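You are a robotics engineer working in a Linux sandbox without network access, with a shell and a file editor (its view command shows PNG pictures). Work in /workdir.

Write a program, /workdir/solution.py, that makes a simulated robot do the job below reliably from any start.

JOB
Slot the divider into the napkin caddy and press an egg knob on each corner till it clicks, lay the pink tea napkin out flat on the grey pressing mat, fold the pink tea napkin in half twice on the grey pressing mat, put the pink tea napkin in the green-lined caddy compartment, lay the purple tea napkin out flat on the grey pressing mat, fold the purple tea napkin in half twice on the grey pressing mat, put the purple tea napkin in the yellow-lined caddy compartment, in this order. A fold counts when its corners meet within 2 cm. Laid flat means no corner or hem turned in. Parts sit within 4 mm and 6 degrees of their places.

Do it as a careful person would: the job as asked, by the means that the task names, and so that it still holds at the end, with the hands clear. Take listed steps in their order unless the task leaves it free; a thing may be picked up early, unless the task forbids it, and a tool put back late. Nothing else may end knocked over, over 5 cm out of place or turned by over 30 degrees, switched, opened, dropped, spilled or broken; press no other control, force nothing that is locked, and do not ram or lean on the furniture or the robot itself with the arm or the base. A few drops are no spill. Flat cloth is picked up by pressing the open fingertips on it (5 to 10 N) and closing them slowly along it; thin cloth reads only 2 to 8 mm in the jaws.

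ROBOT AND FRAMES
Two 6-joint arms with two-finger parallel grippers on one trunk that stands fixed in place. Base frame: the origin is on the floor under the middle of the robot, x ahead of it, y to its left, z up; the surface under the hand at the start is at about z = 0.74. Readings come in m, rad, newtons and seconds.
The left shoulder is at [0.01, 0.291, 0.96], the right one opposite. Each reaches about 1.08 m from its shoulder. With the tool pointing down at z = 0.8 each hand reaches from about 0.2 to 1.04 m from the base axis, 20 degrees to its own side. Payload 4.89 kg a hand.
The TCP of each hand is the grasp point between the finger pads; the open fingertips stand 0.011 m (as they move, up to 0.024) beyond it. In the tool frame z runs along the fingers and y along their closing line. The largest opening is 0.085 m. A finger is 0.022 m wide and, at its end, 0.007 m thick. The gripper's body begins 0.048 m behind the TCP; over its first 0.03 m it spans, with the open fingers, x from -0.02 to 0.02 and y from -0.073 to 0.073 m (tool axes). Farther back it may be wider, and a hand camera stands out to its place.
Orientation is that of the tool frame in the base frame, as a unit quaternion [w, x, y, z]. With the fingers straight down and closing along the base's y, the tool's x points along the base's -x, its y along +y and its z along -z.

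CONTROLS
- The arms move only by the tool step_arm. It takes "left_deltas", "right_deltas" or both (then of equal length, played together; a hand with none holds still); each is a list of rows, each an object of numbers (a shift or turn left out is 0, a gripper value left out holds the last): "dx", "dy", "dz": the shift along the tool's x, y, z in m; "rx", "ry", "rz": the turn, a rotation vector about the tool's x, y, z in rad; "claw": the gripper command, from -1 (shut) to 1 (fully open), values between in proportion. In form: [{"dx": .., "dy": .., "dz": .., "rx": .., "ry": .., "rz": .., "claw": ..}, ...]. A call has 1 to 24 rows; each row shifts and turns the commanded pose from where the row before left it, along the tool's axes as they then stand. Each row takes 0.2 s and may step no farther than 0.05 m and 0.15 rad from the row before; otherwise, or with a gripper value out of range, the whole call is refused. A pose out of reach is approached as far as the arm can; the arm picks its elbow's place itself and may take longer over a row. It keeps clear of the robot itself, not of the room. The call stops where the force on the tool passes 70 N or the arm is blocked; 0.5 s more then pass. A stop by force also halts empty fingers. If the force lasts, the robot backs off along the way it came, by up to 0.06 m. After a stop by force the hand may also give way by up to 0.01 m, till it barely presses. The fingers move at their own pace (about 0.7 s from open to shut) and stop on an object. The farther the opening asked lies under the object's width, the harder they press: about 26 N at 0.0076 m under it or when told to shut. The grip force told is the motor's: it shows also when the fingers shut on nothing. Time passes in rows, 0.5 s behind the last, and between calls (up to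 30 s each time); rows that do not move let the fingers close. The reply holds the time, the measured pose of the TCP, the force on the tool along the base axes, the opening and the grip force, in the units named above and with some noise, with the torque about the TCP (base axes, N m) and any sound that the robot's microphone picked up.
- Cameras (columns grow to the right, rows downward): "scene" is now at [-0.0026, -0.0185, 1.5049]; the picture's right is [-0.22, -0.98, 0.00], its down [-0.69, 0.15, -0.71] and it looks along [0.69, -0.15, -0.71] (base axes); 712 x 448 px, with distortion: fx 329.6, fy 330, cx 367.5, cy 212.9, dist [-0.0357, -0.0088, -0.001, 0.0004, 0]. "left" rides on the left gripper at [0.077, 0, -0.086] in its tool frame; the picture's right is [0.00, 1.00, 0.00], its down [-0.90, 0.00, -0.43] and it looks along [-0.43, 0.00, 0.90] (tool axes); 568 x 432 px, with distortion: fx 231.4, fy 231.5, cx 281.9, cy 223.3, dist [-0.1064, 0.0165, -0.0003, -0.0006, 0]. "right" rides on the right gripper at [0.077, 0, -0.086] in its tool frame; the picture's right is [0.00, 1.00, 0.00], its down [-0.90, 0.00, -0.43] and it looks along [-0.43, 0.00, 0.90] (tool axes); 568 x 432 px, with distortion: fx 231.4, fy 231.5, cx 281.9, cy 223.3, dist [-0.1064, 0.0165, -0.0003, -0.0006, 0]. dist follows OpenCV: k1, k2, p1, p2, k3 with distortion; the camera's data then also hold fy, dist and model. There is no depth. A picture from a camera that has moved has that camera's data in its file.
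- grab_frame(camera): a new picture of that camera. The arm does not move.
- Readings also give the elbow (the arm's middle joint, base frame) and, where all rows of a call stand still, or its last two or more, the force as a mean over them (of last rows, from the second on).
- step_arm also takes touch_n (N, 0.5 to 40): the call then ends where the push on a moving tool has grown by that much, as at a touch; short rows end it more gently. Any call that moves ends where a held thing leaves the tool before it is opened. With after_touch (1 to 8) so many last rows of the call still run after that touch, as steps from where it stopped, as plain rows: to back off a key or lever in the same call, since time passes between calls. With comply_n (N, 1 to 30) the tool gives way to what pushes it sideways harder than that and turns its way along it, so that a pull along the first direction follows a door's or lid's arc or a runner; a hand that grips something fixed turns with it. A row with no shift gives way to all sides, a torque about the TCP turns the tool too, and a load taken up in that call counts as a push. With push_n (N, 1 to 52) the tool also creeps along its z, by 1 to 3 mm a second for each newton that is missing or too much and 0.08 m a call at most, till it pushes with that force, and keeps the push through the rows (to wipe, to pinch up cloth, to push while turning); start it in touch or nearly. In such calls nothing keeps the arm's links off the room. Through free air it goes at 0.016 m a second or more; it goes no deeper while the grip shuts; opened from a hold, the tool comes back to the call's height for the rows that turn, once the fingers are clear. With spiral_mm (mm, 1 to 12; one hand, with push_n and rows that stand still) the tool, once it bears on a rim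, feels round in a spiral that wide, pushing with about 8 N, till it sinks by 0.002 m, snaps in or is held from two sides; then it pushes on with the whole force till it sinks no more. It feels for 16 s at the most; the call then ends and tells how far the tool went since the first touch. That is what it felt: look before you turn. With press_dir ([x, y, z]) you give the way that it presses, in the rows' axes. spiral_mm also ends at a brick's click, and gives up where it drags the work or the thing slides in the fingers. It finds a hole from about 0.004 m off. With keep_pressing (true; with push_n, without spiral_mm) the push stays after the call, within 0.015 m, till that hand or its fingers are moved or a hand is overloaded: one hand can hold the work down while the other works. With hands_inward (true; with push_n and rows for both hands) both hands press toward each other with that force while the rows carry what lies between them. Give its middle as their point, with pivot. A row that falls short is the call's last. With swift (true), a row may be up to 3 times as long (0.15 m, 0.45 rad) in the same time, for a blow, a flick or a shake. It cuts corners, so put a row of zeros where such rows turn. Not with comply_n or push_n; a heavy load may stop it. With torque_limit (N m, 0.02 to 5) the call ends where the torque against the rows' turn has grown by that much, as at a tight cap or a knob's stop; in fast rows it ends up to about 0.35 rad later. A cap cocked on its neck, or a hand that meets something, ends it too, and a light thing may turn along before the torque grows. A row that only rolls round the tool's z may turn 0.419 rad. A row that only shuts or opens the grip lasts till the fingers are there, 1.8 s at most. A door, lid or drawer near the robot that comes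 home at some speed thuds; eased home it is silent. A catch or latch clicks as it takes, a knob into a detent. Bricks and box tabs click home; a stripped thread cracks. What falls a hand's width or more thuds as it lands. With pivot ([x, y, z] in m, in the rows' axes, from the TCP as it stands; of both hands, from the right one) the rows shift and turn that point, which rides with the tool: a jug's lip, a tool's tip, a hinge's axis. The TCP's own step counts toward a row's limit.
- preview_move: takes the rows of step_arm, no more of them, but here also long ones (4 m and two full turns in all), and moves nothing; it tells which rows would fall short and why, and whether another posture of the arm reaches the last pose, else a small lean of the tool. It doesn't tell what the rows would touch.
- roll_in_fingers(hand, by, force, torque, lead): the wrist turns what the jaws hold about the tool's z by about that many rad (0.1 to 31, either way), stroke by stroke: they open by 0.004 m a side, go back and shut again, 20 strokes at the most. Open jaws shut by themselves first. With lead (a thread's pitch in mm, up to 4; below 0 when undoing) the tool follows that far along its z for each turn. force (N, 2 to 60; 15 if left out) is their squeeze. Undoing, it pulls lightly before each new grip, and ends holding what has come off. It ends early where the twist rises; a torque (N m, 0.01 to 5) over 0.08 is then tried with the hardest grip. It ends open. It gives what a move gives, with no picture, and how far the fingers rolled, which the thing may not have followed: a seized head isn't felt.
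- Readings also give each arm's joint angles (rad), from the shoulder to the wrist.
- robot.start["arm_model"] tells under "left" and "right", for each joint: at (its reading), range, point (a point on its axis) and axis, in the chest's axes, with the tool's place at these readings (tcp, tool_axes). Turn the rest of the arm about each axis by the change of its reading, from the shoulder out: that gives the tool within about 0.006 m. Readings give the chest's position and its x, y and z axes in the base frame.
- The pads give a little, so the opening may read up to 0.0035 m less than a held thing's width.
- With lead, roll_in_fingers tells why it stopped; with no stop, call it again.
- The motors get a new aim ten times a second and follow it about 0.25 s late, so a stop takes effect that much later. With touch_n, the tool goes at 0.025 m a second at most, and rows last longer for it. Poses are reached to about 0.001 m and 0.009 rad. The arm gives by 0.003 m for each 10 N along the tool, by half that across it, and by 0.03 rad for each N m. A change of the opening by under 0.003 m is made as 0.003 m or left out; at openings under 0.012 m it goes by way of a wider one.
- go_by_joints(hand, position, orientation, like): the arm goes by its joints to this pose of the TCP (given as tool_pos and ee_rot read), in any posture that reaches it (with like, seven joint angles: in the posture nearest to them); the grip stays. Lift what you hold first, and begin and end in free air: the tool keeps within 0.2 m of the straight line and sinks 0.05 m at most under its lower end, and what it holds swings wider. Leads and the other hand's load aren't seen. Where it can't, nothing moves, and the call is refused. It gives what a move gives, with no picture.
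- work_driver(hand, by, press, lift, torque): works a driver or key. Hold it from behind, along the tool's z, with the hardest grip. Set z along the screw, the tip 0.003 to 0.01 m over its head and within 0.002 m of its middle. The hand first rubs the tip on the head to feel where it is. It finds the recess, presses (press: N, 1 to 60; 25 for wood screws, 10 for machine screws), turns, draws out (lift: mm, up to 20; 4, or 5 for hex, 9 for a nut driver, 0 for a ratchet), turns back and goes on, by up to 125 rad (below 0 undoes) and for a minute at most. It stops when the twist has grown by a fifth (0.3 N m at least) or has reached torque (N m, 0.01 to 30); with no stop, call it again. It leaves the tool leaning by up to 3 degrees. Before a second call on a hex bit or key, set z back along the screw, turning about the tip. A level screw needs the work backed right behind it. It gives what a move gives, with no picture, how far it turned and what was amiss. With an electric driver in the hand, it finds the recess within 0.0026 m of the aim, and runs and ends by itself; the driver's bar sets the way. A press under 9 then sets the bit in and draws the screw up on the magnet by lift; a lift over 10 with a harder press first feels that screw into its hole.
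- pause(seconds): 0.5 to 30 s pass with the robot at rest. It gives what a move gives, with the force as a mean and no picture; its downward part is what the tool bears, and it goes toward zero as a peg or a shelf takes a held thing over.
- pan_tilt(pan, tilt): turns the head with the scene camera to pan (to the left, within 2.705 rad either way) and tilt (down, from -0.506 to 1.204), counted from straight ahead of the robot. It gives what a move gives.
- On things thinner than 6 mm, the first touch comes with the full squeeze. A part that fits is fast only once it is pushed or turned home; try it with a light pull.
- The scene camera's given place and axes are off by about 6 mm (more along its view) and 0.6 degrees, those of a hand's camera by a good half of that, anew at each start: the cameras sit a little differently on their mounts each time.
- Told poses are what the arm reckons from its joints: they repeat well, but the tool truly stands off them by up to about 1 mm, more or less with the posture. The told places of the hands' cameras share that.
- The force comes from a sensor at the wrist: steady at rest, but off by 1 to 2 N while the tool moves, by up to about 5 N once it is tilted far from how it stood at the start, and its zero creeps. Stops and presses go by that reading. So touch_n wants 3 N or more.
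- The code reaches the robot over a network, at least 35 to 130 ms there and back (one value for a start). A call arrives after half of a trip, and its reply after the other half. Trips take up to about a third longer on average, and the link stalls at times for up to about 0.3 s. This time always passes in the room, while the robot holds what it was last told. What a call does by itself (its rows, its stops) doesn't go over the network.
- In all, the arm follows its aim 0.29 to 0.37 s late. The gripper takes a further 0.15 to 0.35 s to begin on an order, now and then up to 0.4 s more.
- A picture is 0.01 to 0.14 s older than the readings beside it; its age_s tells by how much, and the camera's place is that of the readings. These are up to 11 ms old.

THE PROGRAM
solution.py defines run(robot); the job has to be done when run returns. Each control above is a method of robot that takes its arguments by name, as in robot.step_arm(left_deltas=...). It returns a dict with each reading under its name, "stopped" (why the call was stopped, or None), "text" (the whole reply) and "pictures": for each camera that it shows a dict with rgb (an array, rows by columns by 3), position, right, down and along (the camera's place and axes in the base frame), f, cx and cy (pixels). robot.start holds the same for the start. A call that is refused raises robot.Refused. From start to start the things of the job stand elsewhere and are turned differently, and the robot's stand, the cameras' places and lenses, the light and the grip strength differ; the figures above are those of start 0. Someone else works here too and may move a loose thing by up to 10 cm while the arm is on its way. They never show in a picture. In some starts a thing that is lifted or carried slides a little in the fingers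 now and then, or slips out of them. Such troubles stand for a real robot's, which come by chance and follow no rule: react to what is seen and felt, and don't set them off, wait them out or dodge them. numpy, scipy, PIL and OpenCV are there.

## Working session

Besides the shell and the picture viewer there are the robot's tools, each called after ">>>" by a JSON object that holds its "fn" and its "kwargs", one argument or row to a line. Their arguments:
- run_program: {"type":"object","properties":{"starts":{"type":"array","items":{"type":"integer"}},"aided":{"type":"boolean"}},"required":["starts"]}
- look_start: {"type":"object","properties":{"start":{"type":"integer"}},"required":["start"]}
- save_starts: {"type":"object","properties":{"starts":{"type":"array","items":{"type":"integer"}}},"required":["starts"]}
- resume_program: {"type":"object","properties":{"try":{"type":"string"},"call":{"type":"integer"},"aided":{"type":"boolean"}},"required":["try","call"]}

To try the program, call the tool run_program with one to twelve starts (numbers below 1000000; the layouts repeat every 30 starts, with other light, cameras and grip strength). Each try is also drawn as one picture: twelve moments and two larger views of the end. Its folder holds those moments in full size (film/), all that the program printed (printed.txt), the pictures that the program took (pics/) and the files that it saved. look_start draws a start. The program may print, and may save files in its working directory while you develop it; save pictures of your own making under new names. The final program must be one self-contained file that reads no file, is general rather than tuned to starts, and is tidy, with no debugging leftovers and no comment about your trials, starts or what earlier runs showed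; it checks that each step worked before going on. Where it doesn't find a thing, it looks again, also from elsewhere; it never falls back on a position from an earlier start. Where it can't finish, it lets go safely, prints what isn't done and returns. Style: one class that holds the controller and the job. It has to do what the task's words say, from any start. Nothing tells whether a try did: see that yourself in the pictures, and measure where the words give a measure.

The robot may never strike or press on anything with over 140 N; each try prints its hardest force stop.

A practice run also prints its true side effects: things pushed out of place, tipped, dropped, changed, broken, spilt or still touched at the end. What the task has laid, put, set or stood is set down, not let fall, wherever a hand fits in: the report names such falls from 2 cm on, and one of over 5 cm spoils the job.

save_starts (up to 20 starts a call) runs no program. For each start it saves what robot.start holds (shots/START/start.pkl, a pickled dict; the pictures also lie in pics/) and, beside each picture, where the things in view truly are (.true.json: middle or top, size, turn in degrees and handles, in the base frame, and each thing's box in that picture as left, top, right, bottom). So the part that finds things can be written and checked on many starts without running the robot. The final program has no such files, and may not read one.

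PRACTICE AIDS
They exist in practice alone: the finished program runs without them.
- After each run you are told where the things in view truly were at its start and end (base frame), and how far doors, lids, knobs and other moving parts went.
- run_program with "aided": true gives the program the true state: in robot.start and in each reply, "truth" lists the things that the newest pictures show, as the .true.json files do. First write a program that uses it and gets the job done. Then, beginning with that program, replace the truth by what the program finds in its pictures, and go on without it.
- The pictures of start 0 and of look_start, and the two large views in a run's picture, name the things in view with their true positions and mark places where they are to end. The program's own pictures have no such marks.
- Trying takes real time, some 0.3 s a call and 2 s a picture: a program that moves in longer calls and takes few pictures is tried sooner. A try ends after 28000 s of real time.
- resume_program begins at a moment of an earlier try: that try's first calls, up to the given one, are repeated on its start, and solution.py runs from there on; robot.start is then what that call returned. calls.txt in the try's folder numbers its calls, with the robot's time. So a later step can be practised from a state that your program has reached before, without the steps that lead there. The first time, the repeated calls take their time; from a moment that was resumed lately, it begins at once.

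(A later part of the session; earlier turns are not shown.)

>>> {"fn": "run_program", "kwargs": {
  "starts": [200,201,202,203,204,205,206,207,208,209,210,211],
  "aided": false
}}

```text
start 200: the program ran to its end; ended at 2404 s after 959 calls; force stops 3, the hardest at 70 N; side effects: none; picture: runs/090_start200/film.png
truly, at the start (base frame, m): napkin caddy middle [0.647, -0.512, 0.76], turned -87.0 degrees; caddy divider middle [0.674, -0.09, 0.771], turned -108.0 degrees; egg knob middle [0.531, 0.033, 0.76], turned 29.0 degrees; egg knob middle [0.676, -0.233, 0.76], turned 152.0 degrees; egg knob middle [0.603, -0.125, 0.76], turned 124.0 degrees; egg knob middle [0.513, -0.228, 0.76], turned -20.0 degrees; tea napkin middle [0.491, 0.241, 0.757], its own corners [[0.534, 0.334, 0.741], [0.52, 0.202, 0.741], [0.439, 0.129, 0.741], [0.502, 0.244, 0.78]], 20% lying open; grey pressing mat top [0.603, -0.108, 0.745], turned -90.0 degrees; green-lined caddy compartment top [0.551, -0.517, 0.748], turned -87.0 degrees; tea napkin middle [0.69, 0.252, 0.759], its own corners [[0.584, 0.289, 0.751], [0.656, 0.243, 0.741], [0.777, 0.166, 0.741], [0.678, 0.301, 0.753]], 21% lying open; yellow-lined caddy compartment top [0.743, -0.507, 0.748], turned -87.0 degrees
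truly, at the end (base frame, m): napkin caddy middle [0.648, -0.513, 0.76], turned -87.0 degrees; caddy divider middle [0.649, -0.513, 0.778], turned -87.0 degrees; egg knob middle [0.448, -0.44, 0.788], turned -23.0 degrees; egg knob middle [0.84, -0.419, 0.788], turned 136.0 degrees; egg knob middle [0.848, -0.587, 0.788], turned 87.0 degrees; egg knob middle [0.457, -0.607, 0.788], turned -71.0 degrees; tea napkin middle [0.548, -0.519, 0.752], its own corners [[0.477, -0.459, 0.751], [0.469, -0.46, 0.755], [0.474, -0.45, 0.754], [0.476, -0.46, 0.76]], 26% lying open; grey pressing mat top [0.603, -0.108, 0.745], turned -90.0 degrees; green-lined caddy compartment top [0.552, -0.518, 0.748], turned -87.0 degrees; tea napkin middle [0.741, -0.516, 0.752], its own corners [[0.665, -0.457, 0.749], [0.672, -0.451, 0.756], [0.662, -0.452, 0.754], [0.669, -0.452, 0.751]], 25% lying open; yellow-lined caddy compartment top [0.744, -0.508, 0.748], turned -87.0 degrees; twig nest middle [0.54, 0.84, 0.747], turned -90.0 degrees
The caddy is assembled and both napkins lie folded in their compartments.

start 201: the program ran to its end; ended at 2992 s after 1202 calls; force stops 1, the hardest at 70 N; side effects: none; picture: runs/090_start201/film.png
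truly, at the start (base frame, m): napkin caddy middle [0.641, -0.494, 0.76], turned -113.0 degrees; caddy divider middle [0.564, -0.097, 0.771], turned -91.0 degrees; egg knob middle [0.691, -0.07, 0.76], turned -47.0 degrees; egg knob middle [0.521, -0.163, 0.76], turned 148.0 degrees; egg knob middle [0.645, -0.197, 0.76], turned -23.0 degrees; egg knob middle [0.499, -0.236, 0.76], turned -70.0 degrees; tea napkin middle [0.521, 0.216, 0.759], its own corners [[0.55, 0.314, 0.741], [0.544, 0.197, 0.741], [0.51, 0.103, 0.741], [0.558, 0.243, 0.776]], 20% lying open; grey pressing mat top [0.603, -0.108, 0.745], turned -90.0 degrees; green-lined caddy compartment top [0.553, -0.456, 0.748], turned -113.0 degrees; tea napkin middle [0.768, 0.156, 0.755], its own corners [[0.664, 0.244, 0.75], [0.701, 0.169, 0.751], [0.849, 0.101, 0.741], [0.871, 0.214, 0.741]], 32% lying open; yellow-lined caddy compartment top [0.729, -0.533, 0.748], turned -113.0 degrees
truly, at the end (base frame, m): napkin caddy middle [0.641, -0.495, 0.76], turned -113.0 degrees; caddy divider middle [0.642, -0.495, 0.778], turned -113.0 degrees; egg knob middle [0.854, -0.496, 0.788], turned -87.0 degrees; egg knob middle [0.495, -0.34, 0.788], turned 102.0 degrees; egg knob middle [0.787, -0.651, 0.788], turned -64.0 degrees; egg knob middle [0.428, -0.494, 0.788], turned -104.0 degrees; tea napkin middle [0.547, -0.476, 0.752], its own corners [[0.518, -0.383, 0.751], [0.511, -0.395, 0.748], [0.512, -0.381, 0.756], [0.506, -0.382, 0.757]], 25% lying open; grey pressing mat top [0.603, -0.108, 0.745], turned -90.0 degrees; green-lined caddy compartment top [0.553, -0.457, 0.748], turned -113.0 degrees; tea napkin middle [0.726, -0.526, 0.753], its own corners [[0.684, -0.451, 0.763], [0.684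, -0.441, 0.756], [0.686, -0.431, 0.749], [0.702, -0.443, 0.753]], 25% lying open; yellow-lined caddy compartment top [0.729, -0.534, 0.748], turned -113.0 degrees
The caddy is assembled and both napkins lie folded in their compartments.

start 202: the program ran to its end; ended at 3593 s after 1435 calls; force stops 1, the hardest at 70 N; side effects: none; picture: runs/090_start202/film.png
truly, at the start (base frame, m): napkin caddy middle [0.715, -0.496, 0.76], turned 104.0 degrees; caddy divider middle [0.714, -0.073, 0.771], turned -81.0 degrees; egg knob middle [0.539, -0.145, 0.76], turned -148.0 degrees; egg knob middle [0.664, -0.213, 0.76], turned -133.0 degrees; egg knob middle [0.637, -0.098, 0.76], turned -93.0 degrees; egg knob middle [0.548, -0.196, 0.76], turned 56.0 degrees; tea napkin middle [0.567, 0.223, 0.755], its own corners [[0.651, 0.293, 0.742], [0.57, 0.213, 0.741], [0.496, 0.139, 0.741], [0.569, 0.18, 0.756]], 18% lying open; grey pressing mat top [0.653, -0.108, 0.745], turned -90.0 degrees; green-lined caddy compartment top [0.808, -0.472, 0.748], turned 104.0 degrees; tea napkin middle [0.805, 0.192, 0.756], its own corners [[0.692, 0.233, 0.751], [0.745, 0.174, 0.741], [0.899, 0.114, 0.741], [0.87, 0.275, 0.741]], 26% lying open; yellow-lined caddy compartment top [0.622, -0.519, 0.748], turned 104.0 degrees
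truly, at the end (base frame, m): napkin caddy middle [0.716, -0.496, 0.76], turned 104.0 degrees; caddy divider middle [0.716, -0.496, 0.778], turned -76.0 degrees; egg knob middle [0.885, -0.366, 0.788], turned -170.0 degrees; egg knob middle [0.547, -0.625, 0.788], turned 171.0 degrees; egg knob middle [0.505, -0.462, 0.788], turned -132.0 degrees; egg knob middle [0.927, -0.529, 0.788], turned 29.0 degrees; tea napkin middle [0.81, -0.48, 0.751], its own corners [[0.723, -0.437, 0.752], [0.731, -0.43, 0.757], [0.722, -0.432, 0.76], [0.723, -0.432, 0.753]], 26% lying open; grey pressing mat top [0.653, -0.108, 0.745], turned -90.0 degrees; green-lined caddy compartment top [0.809, -0.472, 0.748], turned 104.0 degrees; tea napkin middle [0.636, -0.535, 0.753], its own corners [[0.544, -0.489, 0.753], [0.559, -0.482, 0.754], [0.553, -0.487, 0.749], [0.552, -0.485, 0.749]], 24% lying open; yellow-lined caddy compartment top [0.623, -0.519, 0.748], turned 104.0 degrees
The caddy is assembled and both napkins lie folded in their compartments.

start 203: the program ran to its end; ended at 2650 s after 1042 calls; force stops 2, the hardest at 70 N; side effects: none; picture: runs/090_start203/film.png
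truly, at the start (base frame, m): napkin caddy middle [0.604, -0.44, 0.76], turned -66.0 degrees; caddy divider middle [0.535, -0.024, 0.771], turned -96.0 degrees; egg knob middle [0.622, -0.143, 0.76], turned 142.0 degrees; egg knob middle [0.485, 0.078, 0.76], turned 64.0 degrees; egg knob middle [0.451, -0.06, 0.76], turned 138.0 degrees; egg knob middle [0.604, -0.031, 0.76], turned -104.0 degrees; tea napkin middle [0.412, 0.288, 0.757], its own corners [[0.467, 0.386, 0.741], [0.48, 0.28, 0.741], [0.348, 0.142, 0.741], [0.446, 0.285, 0.784]], 25% lying open; grey pressing mat top [0.553, -0.058, 0.745], turned -90.0 degrees; green-lined caddy compartment top [0.517, -0.479, 0.748], turned -66.0 degrees; tea napkin middle [0.645, 0.324, 0.753], its own corners [[0.513, 0.317, 0.746], [0.584, 0.279, 0.747], [0.77, 0.326, 0.741], [0.672, 0.449, 0.741]], 32% lying open; yellow-lined caddy compartment top [0.692, -0.401, 0.748], turned -66.0 degrees
truly, at the end (base frame, m): napkin caddy middle [0.602, -0.44, 0.76], turned -66.0 degrees; caddy divider middle [0.602, -0.44, 0.778], turned -66.0 degrees; egg knob middle [0.747, -0.283, 0.788], turned 130.0 degrees; egg knob middle [0.389, -0.444, 0.788], turned 1.0 degrees; egg knob middle [0.458, -0.597, 0.788], turned 66.0 degrees; egg knob middle [0.816, -0.436, 0.788], turned -156.0 degrees; tea napkin middle [0.521, -0.498, 0.753], its own corners [[0.43, -0.467, 0.752], [0.439, -0.459, 0.756], [0.43, -0.463, 0.755], [0.43, -0.461, 0.754]], 24% lying open; grey pressing mat top [0.553, -0.058, 0.745], turned -90.0 degrees; green-lined caddy compartment top [0.515, -0.479, 0.748], turned -66.0 degrees; tea napkin middle [0.694, -0.413, 0.752], its own corners [[0.605, -0.397, 0.767], [0.595, -0.392, 0.757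], [0.596, -0.389, 0.749], [0.604, -0.387, 0.749]], 25% lying open; yellow-lined caddy compartment top [0.69, -0.401, 0.748], turned -66.0 degrees
The caddy is assembled and both napkins lie folded in their compartments.

start 204: the program ran to its end; ended at 1421 s after 620 calls; force stops 0; side effects: none; picture: runs/090_start204/film.png
truly, at the start (base frame, m): napkin caddy middle [0.766, -0.554, 0.76], turned 92.0 degrees; caddy divider middle [0.702, -0.156, 0.771], turned -79.0 degrees; egg knob middle [0.606, -0.204, 0.76], turned 106.0 degrees; egg knob middle [0.579, -0.28, 0.76], turned -77.0 degrees; egg knob middle [0.762, -0.245, 0.76], turned -38.0 degrees; egg knob middle [0.668, -0.379, 0.751], turned 15.0 degrees; tea napkin middle [0.536, 0.211, 0.758], its own corners [[0.613, 0.267, 0.747], [0.552, 0.209, 0.741], [0.466, 0.124, 0.741], [0.571, 0.193, 0.781]], 18% lying open; grey pressing mat top [0.653, -0.158, 0.745], turned -90.0 degrees; green-lined caddy compartment top [0.862, -0.55, 0.748], turned 92.0 degrees; tea napkin middle [0.798, 0.151, 0.754], its own corners [[0.706, 0.251, 0.744], [0.759, 0.179, 0.743], [0.9, 0.095, 0.741], [0.842, 0.205, 0.757]], 29% lying open; yellow-lined caddy compartment top [0.67, -0.558, 0.748], turned 92.0 degrees
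truly, at the end (base frame, m): napkin caddy middle [0.767, -0.555, 0.76], turned 92.0 degrees; caddy divider middle [0.768, -0.556, 0.778], turned -88.0 degrees; egg knob middle [0.966, -0.631, 0.788], turned 87.0 degrees; egg knob middle [0.96, -0.463, 0.788], turned -84.0 degrees; egg knob middle [0.568, -0.478, 0.788], turned -59.0 degrees; egg knob middle [0.574, -0.646, 0.788], turned -165.0 degrees; tea napkin middle [0.86, -0.561, 0.752], its own corners [[0.782, -0.507, 0.749], [0.78, -0.5, 0.752], [0.783, -0.499, 0.752], [0.79, -0.498, 0.761]], 25% lying open; grey pressing mat top [0.653, -0.158, 0.745], turned -90.0 degrees; green-lined caddy compartment top [0.863, -0.551, 0.748], turned 92.0 degrees; tea napkin middle [0.672, -0.569, 0.751], its own corners [[0.595, -0.501, 0.751], [0.597, -0.508, 0.758], [0.597, -0.511, 0.749], [0.601, -0.499, 0.749]], 26% lying open; yellow-lined caddy compartment top [0.671, -0.558, 0.748], turned 92.0 degrees
The caddy is assembled and both napkins lie folded in their compartments.

start 205: the program ran to its end; ended at 1254 s after 558 calls; force stops 0; side effects: none; picture: runs/090_start205/film.png
truly, at the start (base frame, m): napkin caddy middle [0.648, -0.555, 0.76], turned 92.0 degrees; caddy divider middle [0.552, -0.143, 0.771], turned -88.0 degrees; egg knob middle [0.64, -0.166, 0.76], turned -18.0 degrees; egg knob middle [0.584, -0.308, 0.76], turned -5.0 degrees; egg knob middle [0.479, -0.265, 0.76], turned -18.0 degrees; egg knob middle [0.658, -0.115, 0.76], turned -76.0 degrees; tea napkin middle [0.49, 0.192, 0.757], its own corners [[0.531, 0.292, 0.741], [0.503, 0.184, 0.741], [0.466, 0.079, 0.741], [0.483, 0.156, 0.768]], 19% lying open; grey pressing mat top [0.603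, -0.158, 0.745], turned -90.0 degrees; green-lined caddy compartment top [0.744, -0.552, 0.748], turned 92.0 degrees; tea napkin middle [0.804, 0.157, 0.756], its own corners [[0.689, 0.162, 0.75], [0.777, 0.122, 0.741], [0.911, 0.125, 0.741], [0.791, 0.249, 0.745]], 24% lying open; yellow-lined caddy compartment top [0.552, -0.558, 0.748], turned 92.0 degrees
truly, at the end (base frame, m): napkin caddy middle [0.649, -0.556, 0.76], turned 92.0 degrees; caddy divider middle [0.649, -0.556, 0.778], turned -88.0 degrees; egg knob middle [0.45, -0.478, 0.788], turned -64.0 degrees; egg knob middle [0.848, -0.633, 0.788], turned -25.0 degrees; egg knob middle [0.842, -0.465, 0.788], turned -49.0 degrees; egg knob middle [0.456, -0.646, 0.788], turned -139.0 degrees; tea napkin middle [0.745, -0.562, 0.752], its own corners [[0.668, -0.5, 0.762], [0.681, -0.506, 0.754], [0.671, -0.501, 0.764], [0.669, -0.498, 0.764]], 26% lying open; grey pressing mat top [0.603, -0.158, 0.745], turned -90.0 degrees; green-lined caddy compartment top [0.745, -0.552, 0.748], turned 92.0 degrees; tea napkin middle [0.555, -0.559, 0.752], its own corners [[0.481, -0.496, 0.764], [0.484, -0.487, 0.754], [0.488, -0.485, 0.749], [0.489, -0.498, 0.748]], 26% lying open; yellow-lined caddy compartment top [0.553, -0.559, 0.748], turned 92.0 degrees
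The caddy is assembled and both napkins lie folded in their compartments.

start 206: the program ran to its end; ended at 1016 s after 444 calls; force stops 1, the hardest at 70 N; side effects: none; picture: runs/090_start206/film.png
truly, at the start (base frame, m): napkin caddy middle [0.625, -0.426, 0.76], turned -91.0 degrees; caddy divider middle [0.569, 0.014, 0.771], turned -77.0 degrees; egg knob middle [0.453, -0.057, 0.76], turned -49.0 degrees; egg knob middle [0.435, 0.016, 0.76], turned -92.0 degrees; egg knob middle [0.663, -0.098, 0.76], turned -77.0 degrees; egg knob middle [0.481, 0.063, 0.76], turned -151.0 degrees; tea napkin middle [0.457, 0.317, 0.757], its own corners [[0.518, 0.393, 0.742], [0.471, 0.315, 0.74], [0.389, 0.223, 0.741], [0.494, 0.309, 0.78]], 19% lying open; grey pressing mat top [0.553, -0.008, 0.745], turned -90.0 degrees; green-lined caddy compartment top [0.529, -0.423, 0.748], turned -91.0 degrees; tea napkin middle [0.745, 0.298, 0.758], its own corners [[0.639, 0.287, 0.749], [0.724, 0.275, 0.741], [0.838, 0.251, 0.741], [0.722, 0.345, 0.769]], 20% lying open; yellow-lined caddy compartment top [0.721, -0.428, 0.748], turned -91.0 degrees
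truly, at the end (base frame, m): napkin caddy middle [0.626, -0.426, 0.76], turned -91.0 degrees; caddy divider middle [0.626, -0.425, 0.778], turned -91.0 degrees; egg knob middle [0.432, -0.338, 0.788], turned -81.0 degrees; egg knob middle [0.428, -0.506, 0.788], turned -172.0 degrees; egg knob middle [0.824, -0.346, 0.788], turned -105.0 degrees; egg knob middle [0.82, -0.514, 0.788], turned 163.0 degrees; tea napkin middle [0.53, -0.439, 0.752], its own corners [[0.459, -0.377, 0.749], [0.461, -0.376, 0.761], [0.451, -0.374, 0.761], [0.457, -0.384, 0.76]], 26% lying open; grey pressing mat top [0.553, -0.008, 0.745], turned -90.0 degrees; green-lined caddy compartment top [0.53, -0.424, 0.748], turned -91.0 degrees; tea napkin middle [0.722, -0.436, 0.751], its own corners [[0.657, -0.367, 0.749], [0.657, -0.359, 0.751], [0.651, -0.359, 0.752], [0.656, -0.366, 0.76]], 26% lying open; yellow-lined caddy compartment top [0.722, -0.428, 0.748], turned -91.0 degrees
The caddy is assembled and both napkins lie folded in their compartments.

start 207: the program ran to its end; ended at 1039 s after 486 calls; force stops 0; side effects: none; picture: runs/090_start207/film.png
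truly, at the start (base frame, m): napkin caddy middle [0.757, -0.3, 0.76], turned 94.0 degrees; caddy divider middle [0.736, -0.011, 0.771], turned -96.0 degrees; egg knob middle [0.572, 0.181, 0.76], turned 124.0 degrees; egg knob middle [0.648, -0.065, 0.76], turned 154.0 degrees; egg knob middle [0.677, 0.09, 0.76], turned 122.0 degrees; egg knob middle [0.51, 0.11, 0.76], turned 97.0 degrees; tea napkin middle [0.522, 0.389, 0.759], its own corners [[0.567, 0.475, 0.741], [0.532, 0.386, 0.74], [0.483, 0.273, 0.741], [0.565, 0.366, 0.77]], 18% lying open; grey pressing mat top [0.653, 0.042, 0.745], turned -90.0 degrees; green-lined caddy compartment top [0.853, -0.294, 0.748], turned 94.0 degrees; tea napkin middle [0.8, 0.393, 0.758], its own corners [[0.688, 0.393, 0.744], [0.752, 0.346, 0.741], [0.902, 0.35, 0.741], [0.778, 0.498, 0.745]], 26% lying open; yellow-lined caddy compartment top [0.661, -0.306, 0.748], turned 94.0 degrees
truly, at the end (base frame, m): napkin caddy middle [0.758, -0.301, 0.76], turned 94.0 degrees; caddy divider middle [0.758, -0.302, 0.778], turned -86.0 degrees; egg knob middle [0.959, -0.372, 0.788], turned 67.0 degrees; egg knob middle [0.557, -0.23, 0.788], turned 149.0 degrees; egg knob middle [0.568, -0.398, 0.788], turned 78.0 degrees; egg knob middle [0.948, -0.204, 0.788], turned 76.0 degrees; tea napkin middle [0.855, -0.309, 0.752], its own corners [[0.781, -0.241, 0.759], [0.784, -0.252, 0.757], [0.782, -0.243, 0.75], [0.779, -0.243, 0.759]], 25% lying open; grey pressing mat top [0.653, 0.042, 0.745], turned -90.0 degrees; green-lined caddy compartment top [0.854, -0.295, 0.748], turned 94.0 degrees; tea napkin middle [0.659, -0.313, 0.751], its own corners [[0.583, -0.253, 0.749], [0.583, -0.267, 0.758], [0.572, -0.256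, 0.749], [0.579, -0.253, 0.749]], 27% lying open; yellow-lined caddy compartment top [0.662, -0.307, 0.748], turned 94.0 degrees
The caddy is assembled and both napkins lie folded in their compartments.

start 208: the program ran to its end; ended at 3476 s after 1400 calls; force stops 0; side effects: none; picture: runs/090_start208/film.png
truly, at the start (base frame, m): napkin caddy middle [0.85, -0.475, 0.76], turned -68.0 degrees; caddy divider middle [0.759, -0.119, 0.771], turned -86.0 degrees; egg knob middle [0.721, 0.029, 0.76], turned -76.0 degrees; egg knob middle [0.714, -0.182, 0.76], turned -83.0 degrees; egg knob middle [0.885, -0.118, 0.76], turned 108.0 degrees; egg knob middle [0.707, -0.235, 0.76], turned 162.0 degrees; tea napkin middle [0.651, 0.235, 0.758], its own corners [[0.735, 0.304, 0.745], [0.664, 0.225, 0.741], [0.573, 0.163, 0.741], [0.657, 0.213, 0.757]], 18% lying open; grey pressing mat top [0.753, -0.108, 0.745], turned -90.0 degrees; green-lined caddy compartment top [0.761, -0.51, 0.748], turned -68.0 degrees; tea napkin middle [0.892, 0.148, 0.755], its own corners [[0.796, 0.236, 0.741], [0.839, 0.149, 0.741], [0.99, 0.09, 0.741], [0.97, 0.197, 0.741]], 29% lying open; yellow-lined caddy compartment top [0.94, -0.44, 0.748], turned -68.0 degrees
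truly, at the end (base frame, m): napkin caddy middle [0.851, -0.475, 0.76], turned -69.0 degrees; caddy divider middle [0.852, -0.475, 0.778], turned -69.0 degrees; egg knob middle [1.064, -0.484, 0.788], turned -120.0 degrees; egg knob middle [0.638, -0.466, 0.788], turned -117.0 degrees; egg knob middle [1.005, -0.327, 0.788], turned 105.0 degrees; egg knob middle [0.698, -0.623, 0.788], turned 117.0 degrees; tea napkin middle [0.76, -0.505, 0.752], its own corners [[0.668, -0.456, 0.754], [0.674, -0.471, 0.765], [0.673, -0.472, 0.749], [0.673, -0.455, 0.752]], 26% lying open; grey pressing mat top [0.753, -0.108, 0.745], turned -90.0 degrees; green-lined caddy compartment top [0.762, -0.509, 0.748], turned -69.0 degrees; tea napkin middle [0.941, -0.458, 0.753], its own corners [[0.851, -0.427, 0.76], [0.848, -0.423, 0.757], [0.847, -0.427, 0.756], [0.852, -0.423, 0.749]], 25% lying open; yellow-lined caddy compartment top [0.941, -0.441, 0.748], turned -69.0 degrees
The caddy is assembled and both napkins lie folded in their compartments.

start 209: the program ran to its end; ended at 1517 s after 609 calls; force stops 0; side effects: none; picture: runs/090_start209/film.png
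truly, at the start (base frame, m): napkin caddy middle [0.718, -0.39, 0.76], turned -111.0 degrees; caddy divider middle [0.607, -0.044, 0.771], turned -76.0 degrees; egg knob middle [0.535, 0.036, 0.76], turned 136.0 degrees; egg knob middle [0.536, -0.12, 0.76], turned 57.0 degrees; egg knob middle [0.625, 0.113, 0.76], turned -103.0 degrees; egg knob middle [0.689, -0.095, 0.76], turned -92.0 degrees; tea napkin middle [0.491, 0.374, 0.757], its own corners [[0.545, 0.462, 0.741], [0.502, 0.361, 0.74], [0.454, 0.271, 0.741], [0.467, 0.324, 0.76]], 17% lying open; grey pressing mat top [0.603, -0.008, 0.745], turned -90.0 degrees; green-lined caddy compartment top [0.629, -0.355, 0.748], turned -111.0 degrees; tea napkin middle [0.767, 0.329, 0.758], its own corners [[0.658, 0.34, 0.753], [0.715, 0.284, 0.747], [0.891, 0.319, 0.741], [0.734, 0.42, 0.744]], 25% lying open; yellow-lined caddy compartment top [0.808, -0.424, 0.748], turned -111.0 degrees
truly, at the end (base frame, m): napkin caddy middle [0.718, -0.389, 0.76], turned -111.0 degrees; caddy divider middle [0.718, -0.391, 0.778], turned -111.0 degrees; egg knob middle [0.505, -0.398, 0.788], turned 93.0 degrees; egg knob middle [0.565, -0.241, 0.788], turned 41.0 degrees; egg knob middle [0.871, -0.538, 0.788], turned -160.0 degrees; egg knob middle [0.931, -0.381, 0.788], turned -114.0 degrees; tea napkin middle [0.628, -0.365, 0.751], its own corners [[0.588, -0.279, 0.76], [0.59, -0.281, 0.749], [0.592, -0.268, 0.753], [0.597, -0.272, 0.761]], 26% lying open; grey pressing mat top [0.603, -0.008, 0.745], turned -90.0 degrees; green-lined caddy compartment top [0.628, -0.355, 0.748], turned -111.0 degrees; tea napkin middle [0.804, -0.416, 0.752], its own corners [[0.766, -0.321, 0.749], [0.758, -0.336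, 0.758], [0.76, -0.331, 0.761], [0.761, -0.333, 0.749]], 26% lying open; yellow-lined caddy compartment top [0.808, -0.424, 0.748], turned -111.0 degrees
The caddy is assembled and both napkins lie folded in their compartments.

start 210: the program ran to its end; ended at 899 s after 403 calls; force stops 0; side effects: none; picture: runs/090_start210/film.png
truly, at the start (base frame, m): napkin caddy middle [0.802, -0.688, 0.76], turned 112.0 degrees; caddy divider middle [0.772, -0.32, 0.771], turned -90.0 degrees; egg knob middle [0.674, -0.368, 0.76], turned -83.0 degrees; egg knob middle [0.857, -0.403, 0.76], turned -33.0 degrees; egg knob middle [0.615, -0.31, 0.76], turned 168.0 degrees; egg knob middle [0.827, -0.196, 0.76], turned -70.0 degrees; tea napkin middle [0.609, 0.068, 0.763], its own corners [[0.644, 0.151, 0.741], [0.631, 0.048, 0.741], [0.604, -0.032, 0.742], [0.643, 0.07, 0.794]], 17% lying open; grey pressing mat top [0.703, -0.308, 0.745], turned -90.0 degrees; green-lined caddy compartment top [0.892, -0.652, 0.748], turned 112.0 degrees; tea napkin middle [0.905, 0.035, 0.754], its own corners [[0.802, 0.122, 0.749], [0.829, 0.036, 0.742], [1.003, -0.017, 0.741], [0.987, 0.09, 0.741]], 31% lying open; yellow-lined caddy compartment top [0.713, -0.723, 0.748], turned 112.0 degrees
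truly, at the end (base frame, m): napkin caddy middle [0.804, -0.688, 0.76], turned 112.0 degrees; caddy divider middle [0.804, -0.69, 0.778], turned -68.0 degrees; egg knob middle [1.017, -0.694, 0.788], turned -97.0 degrees; egg knob middle [0.59, -0.683, 0.788], turned -66.0 degrees; egg knob middle [0.954, -0.538, 0.788], turned 164.0 degrees; egg knob middle [0.653, -0.839, 0.788], turned -119.0 degrees; tea napkin middle [0.899, -0.663, 0.751], its own corners [[0.947, -0.573, 0.752], [0.942, -0.578, 0.749], [0.941, -0.575, 0.757], [0.944, -0.573, 0.752]], 26% lying open; grey pressing mat top [0.703, -0.308, 0.745], turned -90.0 degrees; green-lined caddy compartment top [0.893, -0.653, 0.748], turned 112.0 degrees; tea napkin middle [0.721, -0.733, 0.751], its own corners [[0.768, -0.646, 0.761], [0.766, -0.65, 0.759], [0.77, -0.648, 0.749], [0.763, -0.652, 0.76]], 26% lying open; yellow-lined caddy compartment top [0.714, -0.724, 0.748], turned 112.0 degrees; twig nest middle [0.64, 0.64, 0.747], turned -90.0 degrees; twig nest middle [0.725, 0.64, 0.747], turned -90.0 degrees
The caddy is assembled and both napkins lie folded in their compartments.

start 211: the program ran to its end; ended at 2025 s after 876 calls; force stops 1, the hardest at 70 N; side effects: none; picture: runs/090_start211/film.png
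truly, at the start (base frame, m): napkin caddy middle [0.735, -0.41, 0.76], turned 103.0 degrees; caddy divider middle [0.626, -0.058, 0.771], turned -107.0 degrees; egg knob middle [0.527, -0.169, 0.76], turned -25.0 degrees; egg knob middle [0.458, 0.077, 0.76], turned 8.0 degrees; egg knob middle [0.41, -0.016, 0.76], turned 54.0 degrees; egg knob middle [0.504, -0.08, 0.76], turned -94.0 degrees; tea napkin middle [0.468, 0.323, 0.756], its own corners [[0.513, 0.409, 0.742], [0.477, 0.322, 0.741], [0.428, 0.212, 0.741], [0.498, 0.331, 0.762]], 18% lying open; grey pressing mat top [0.553, -0.058, 0.745], turned -90.0 degrees; green-lined caddy compartment top [0.828, -0.389, 0.748], turned 103.0 degrees; tea napkin middle [0.73, 0.24, 0.756], its own corners [[0.617, 0.238, 0.756], [0.694, 0.216, 0.741], [0.834, 0.196, 0.741], [0.72, 0.296, 0.769]], 23% lying open; yellow-lined caddy compartment top [0.641, -0.431, 0.748], turned 103.0 degrees
truly, at the end (base frame, m): napkin caddy middle [0.734, -0.41, 0.76], turned 103.0 degrees; caddy divider middle [0.734, -0.409, 0.778], turned -77.0 degrees; egg knob middle [0.562, -0.535, 0.788], turned -64.0 degrees; egg knob middle [0.944, -0.448, 0.788], turned -46.0 degrees; egg knob middle [0.907, -0.285, 0.788], turned 20.0 degrees; egg knob middle [0.524, -0.372, 0.788], turned -118.0 degrees; tea napkin middle [0.828, -0.394, 0.752], its own corners [[0.754, -0.326, 0.75], [0.754, -0.333, 0.754], [0.752, -0.333, 0.749], [0.752, -0.333, 0.753]], 26% lying open; grey pressing mat top [0.553, -0.058, 0.745], turned -90.0 degrees; green-lined caddy compartment top [0.828, -0.389, 0.748], turned 103.0 degrees; tea napkin middle [0.639, -0.429, 0.752], its own corners [[0.553, -0.382, 0.756], [0.555, -0.375, 0.753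], [0.551, -0.373, 0.751], [0.558, -0.387, 0.75]], 26% lying open; yellow-lined caddy compartment top [0.641, -0.431, 0.748], turned 103.0 degrees
The caddy is assembled and both napkins lie folded in their compartments.
```

```bash
cd /workdir; ls runs/090_start200; cat > t80.py <<'EOF'
import numpy as np
E={200:([[0.477,-0.459,0.751],[0.469,-0.46,0.755],[0.474,-0.45,0.754],[0.476,-0.46,0.76]],[[0.665,-0.457,0.749],[0.672,-0.451,0.756],[0.662,-0.452,0.754],[0.669,-0.452,0.751]]),
201:([[0.518,-0.383,0.751],[0.511,-0.395,0.748],[0.512,-0.381,0.756],[0.506,-0.382,0.757]],[[0.684,-0.451,0.763],[0.684,-0.441,0.756],[0.686,-0.431,0.749],[0.702,-0.443,0.753]]),
202:([[0.723,-0.437,0.752],[0.731,-0.43,0.757],[0.722,-0.432,0.76],[0.723,-0.432,0.753]],[[0.544,-0.489,0.753],[0.559,-0.482,0.754],[0.553,-0.487,0.749],[0.552,-0.485,0.749]]),
203:([[0.43,-0.467,0.752],[0.439,-0.459,0.756],[0.43,-0.463,0.755],[0.43,-0.461,0.754]],[[0.605,-0.397,0.767],[0.595,-0.392,0.757],[0.596,-0.389,0.749],[0.604,-0.387,0.749]]),
204:([[0.782,-0.507,0.749],[0.78,-0.5,0.752],[0.783,-0.499,0.752],[0.79,-0.498,0.761]],[[0.595,-0.501,0.751],[0.597,-0.508,0.758],[0.597,-0.511,0.749],[0.601,-0.499,0.749]]),
205:([[0.668,-0.5,0.762],[0.681,-0.506,0.754],[0.671,-0.501,0.764],[0.669,-0.498,0.764]],[[0.481,-0.496,0.764],[0.484,-0.487,0.754],[0.488,-0.485,0.749],[0.489,-0.498,0.748]]),
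206:([[0.459,-0.377,0.749],[0.461,-0.376,0.761],[0.451,-0.374,0.761],[0.457,-0.384,0.76]],[[0.657,-0.367,0.749],[0.657,-0.359,0.751],[0.651,-0.359,0.752],[0.656,-0.366,0.76]]),
207:([[0.781,-0.241,0.759],[0.784,-0.252,0.757],[0.782,-0.243,0.75],[0.779,-0.243,0.759]],[[0.583,-0.253,0.749],[0.583,-0.267,0.758],[0.572,-0.256,0.749],[0.579,-0.253,0.749]]),
208:([[0.668,-0.456,0.754],[0.674,-0.471,0.765],[0.673,-0.472,0.749],[0.673,-0.455,0.752]],[[0.851,-0.427,0.76],[0.848,-0.423,0.757],[0.847,-0.427,0.756],[0.852,-0.423,0.749]]),
209:([[0.588,-0.279,0.76],[0.59,-0.281,0.749],[0.592,-0.268,0.753],[0.597,-0.272,0.761]],[[0.766,-0.321,0.749],[0.758,-0.336,0.758],[0.76,-0.331,0.761],[0.761,-0.333,0.749]]),
210:([[0.947,-0.573,0.752],[0.942,-0.578,0.749],[0.941,-0.575,0.757],[0.944,-0.573,0.752]],[[0.768,-0.646,0.761],[0.766,-0.65,0.759],[0.77,-0.648,0.749],[0.763,-0.652,0.76]]),
211:([[0.754,-0.326,0.75],[0.754,-0.333,0.754],[0.752,-0.333,0.749],[0.752,-0.333,0.753]],[[0.553,-0.382,0.756],[0.555,-0.375,0.753],[0.551,-0.373,0.751],[0.558,-0.387,0.75]])}
for s,N in E.items():
    o=[]
    for C in N:
        C=1000*np.array(C); o.append('3D %.1f xy %.1f rad %.1f'%(np.linalg.norm(C[:,None]-C,axis=2).max(),np.linalg.norm(C[:,None,:2]-C[:,:2],axis=2).max(),np.linalg.norm(C-C.mean(0),axis=1).max()))
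    print(s,' | '.join(o))
EOF
python3 t80.py; head -c 1500 runs/090_start202/calls.txt; echo
```

```text
calls.txt
film
film.png
pics
printed.txt
solution.py
200 3D 11.8 xy 11.2 rad 7.3 | 3D 11.6 xy 10.0 rad 6.4
201 3D 16.6 xy 14.0 rad 11.0 | 3D 24.5 xy 20.1 rad 13.3
202 3D 11.7 xy 10.6 rad 7.0 | 3D 16.6 xy 16.6 rad 8.8
203 3D 12.7 xy 12.0 rad 7.8 | 3D 21.7 xy 12.0 rad 13.8
204 3D 17.0 xy 12.0 rad 10.2 | 3D 13.3 xy 12.6 rad 7.3
205 3D 17.5 xy 14.4 rad 12.2 | 3D 19.9 xy 13.0 rad 12.1
206 3D 14.7 xy 11.7 rad 9.0 | 3D 11.7 xy 10.0 rad 7.8
207 3D 11.6 xy 11.4 rad 7.7 | 3D 18.0 xy 15.6 rad 12.4
208 3D 20.6 xy 17.0 rad 12.7 | 3D 11.7 xy 6.4 rad 7.2
209 3D 16.6 xy 13.2 rad 9.2 | 3D 19.2 xy 17.0 rad 11.6
210 3D 8.6 xy 7.1 rad 5.2 | 3D 13.6 xy 8.1 rad 8.9
211 3D 8.1 xy 7.3 rad 5.6 | 3D 15.7 xy 15.7 rad 9.0
1 3.4 s step_arm
2 3.4 s grab_frame
3 8.3 s step_arm
4 8.4 s grab_frame
5 12.1 s step_arm
6 12.2 s grab_frame
7 15.9 s step_arm
8 16.0 s grab_frame
9 20.1 s step_arm
10 24.3 s step_arm
11 24.3 s grab_frame
12 28.1 s step_arm
13 28.1 s grab_frame
14 31.9 s step_arm
15 31.9 s grab_frame
16 35.3 s step_arm
17 38.1 s grab_frame
18 42.4 s step_arm
19 42.4 s grab_frame
20 47.0 s step_arm
21 47.0 s grab_frame
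22 51.3 s step_arm
23 51.4 s grab_frame
24 53.3 s step_arm
25 53.3 s grab_frame
26 58.1 s step_arm
27 59.2 s step_arm
28 60.4 s step_arm
29 61.5 s step_arm
30 62.7 s step_arm
31 64.2 s step_arm
32 67.4 s step_arm
33 68.5 s step_arm
34 69.7 s step_arm
35 70.8 s step_arm
36 71.9 s step_arm
37 74.1 s step_arm
38 75.9 s step_arm
39 77.2 s step_arm
40 79.0 s step_arm
41 80.3 s step_arm
42 82.2 s step_arm
43 82.3 s grab_frame
44 86.4 s step_arm
45 86.5 s grab_frame
46 89.0 s step_arm
47 89.0 s grab_frame
48 91.1 s step_arm
49 92.3 s step_arm
50 93.4 s step_arm
51 94.6 s step_arm
52 95.7 s step_arm
53 97.9 s step_arm
54 101.5 s step_arm
55 101.5 s grab_frame
56 103.3 s step_arm
57 104.5 s step_arm
58 105.6 s step_arm
59 107.0 s step_arm
60 108.4 s step_arm
61 109.7 s step_arm
62 111.9 s step_arm
63 113.1 s step_arm
64 116.0 s step_arm
65 116.0 s grab_frame
66 118.7 s step_arm
67 118.7 s grab_frame
68 120.8 s step_arm
69 122.0 s step_arm
70 123.1 s step_arm
71 125.4 s step_arm
72 129.3 s step_arm
73 129.3 s grab_frame
74 130.9 s step_arm
75 132.1 s step_arm
76 133.2 s step_arm
77 134.3
```

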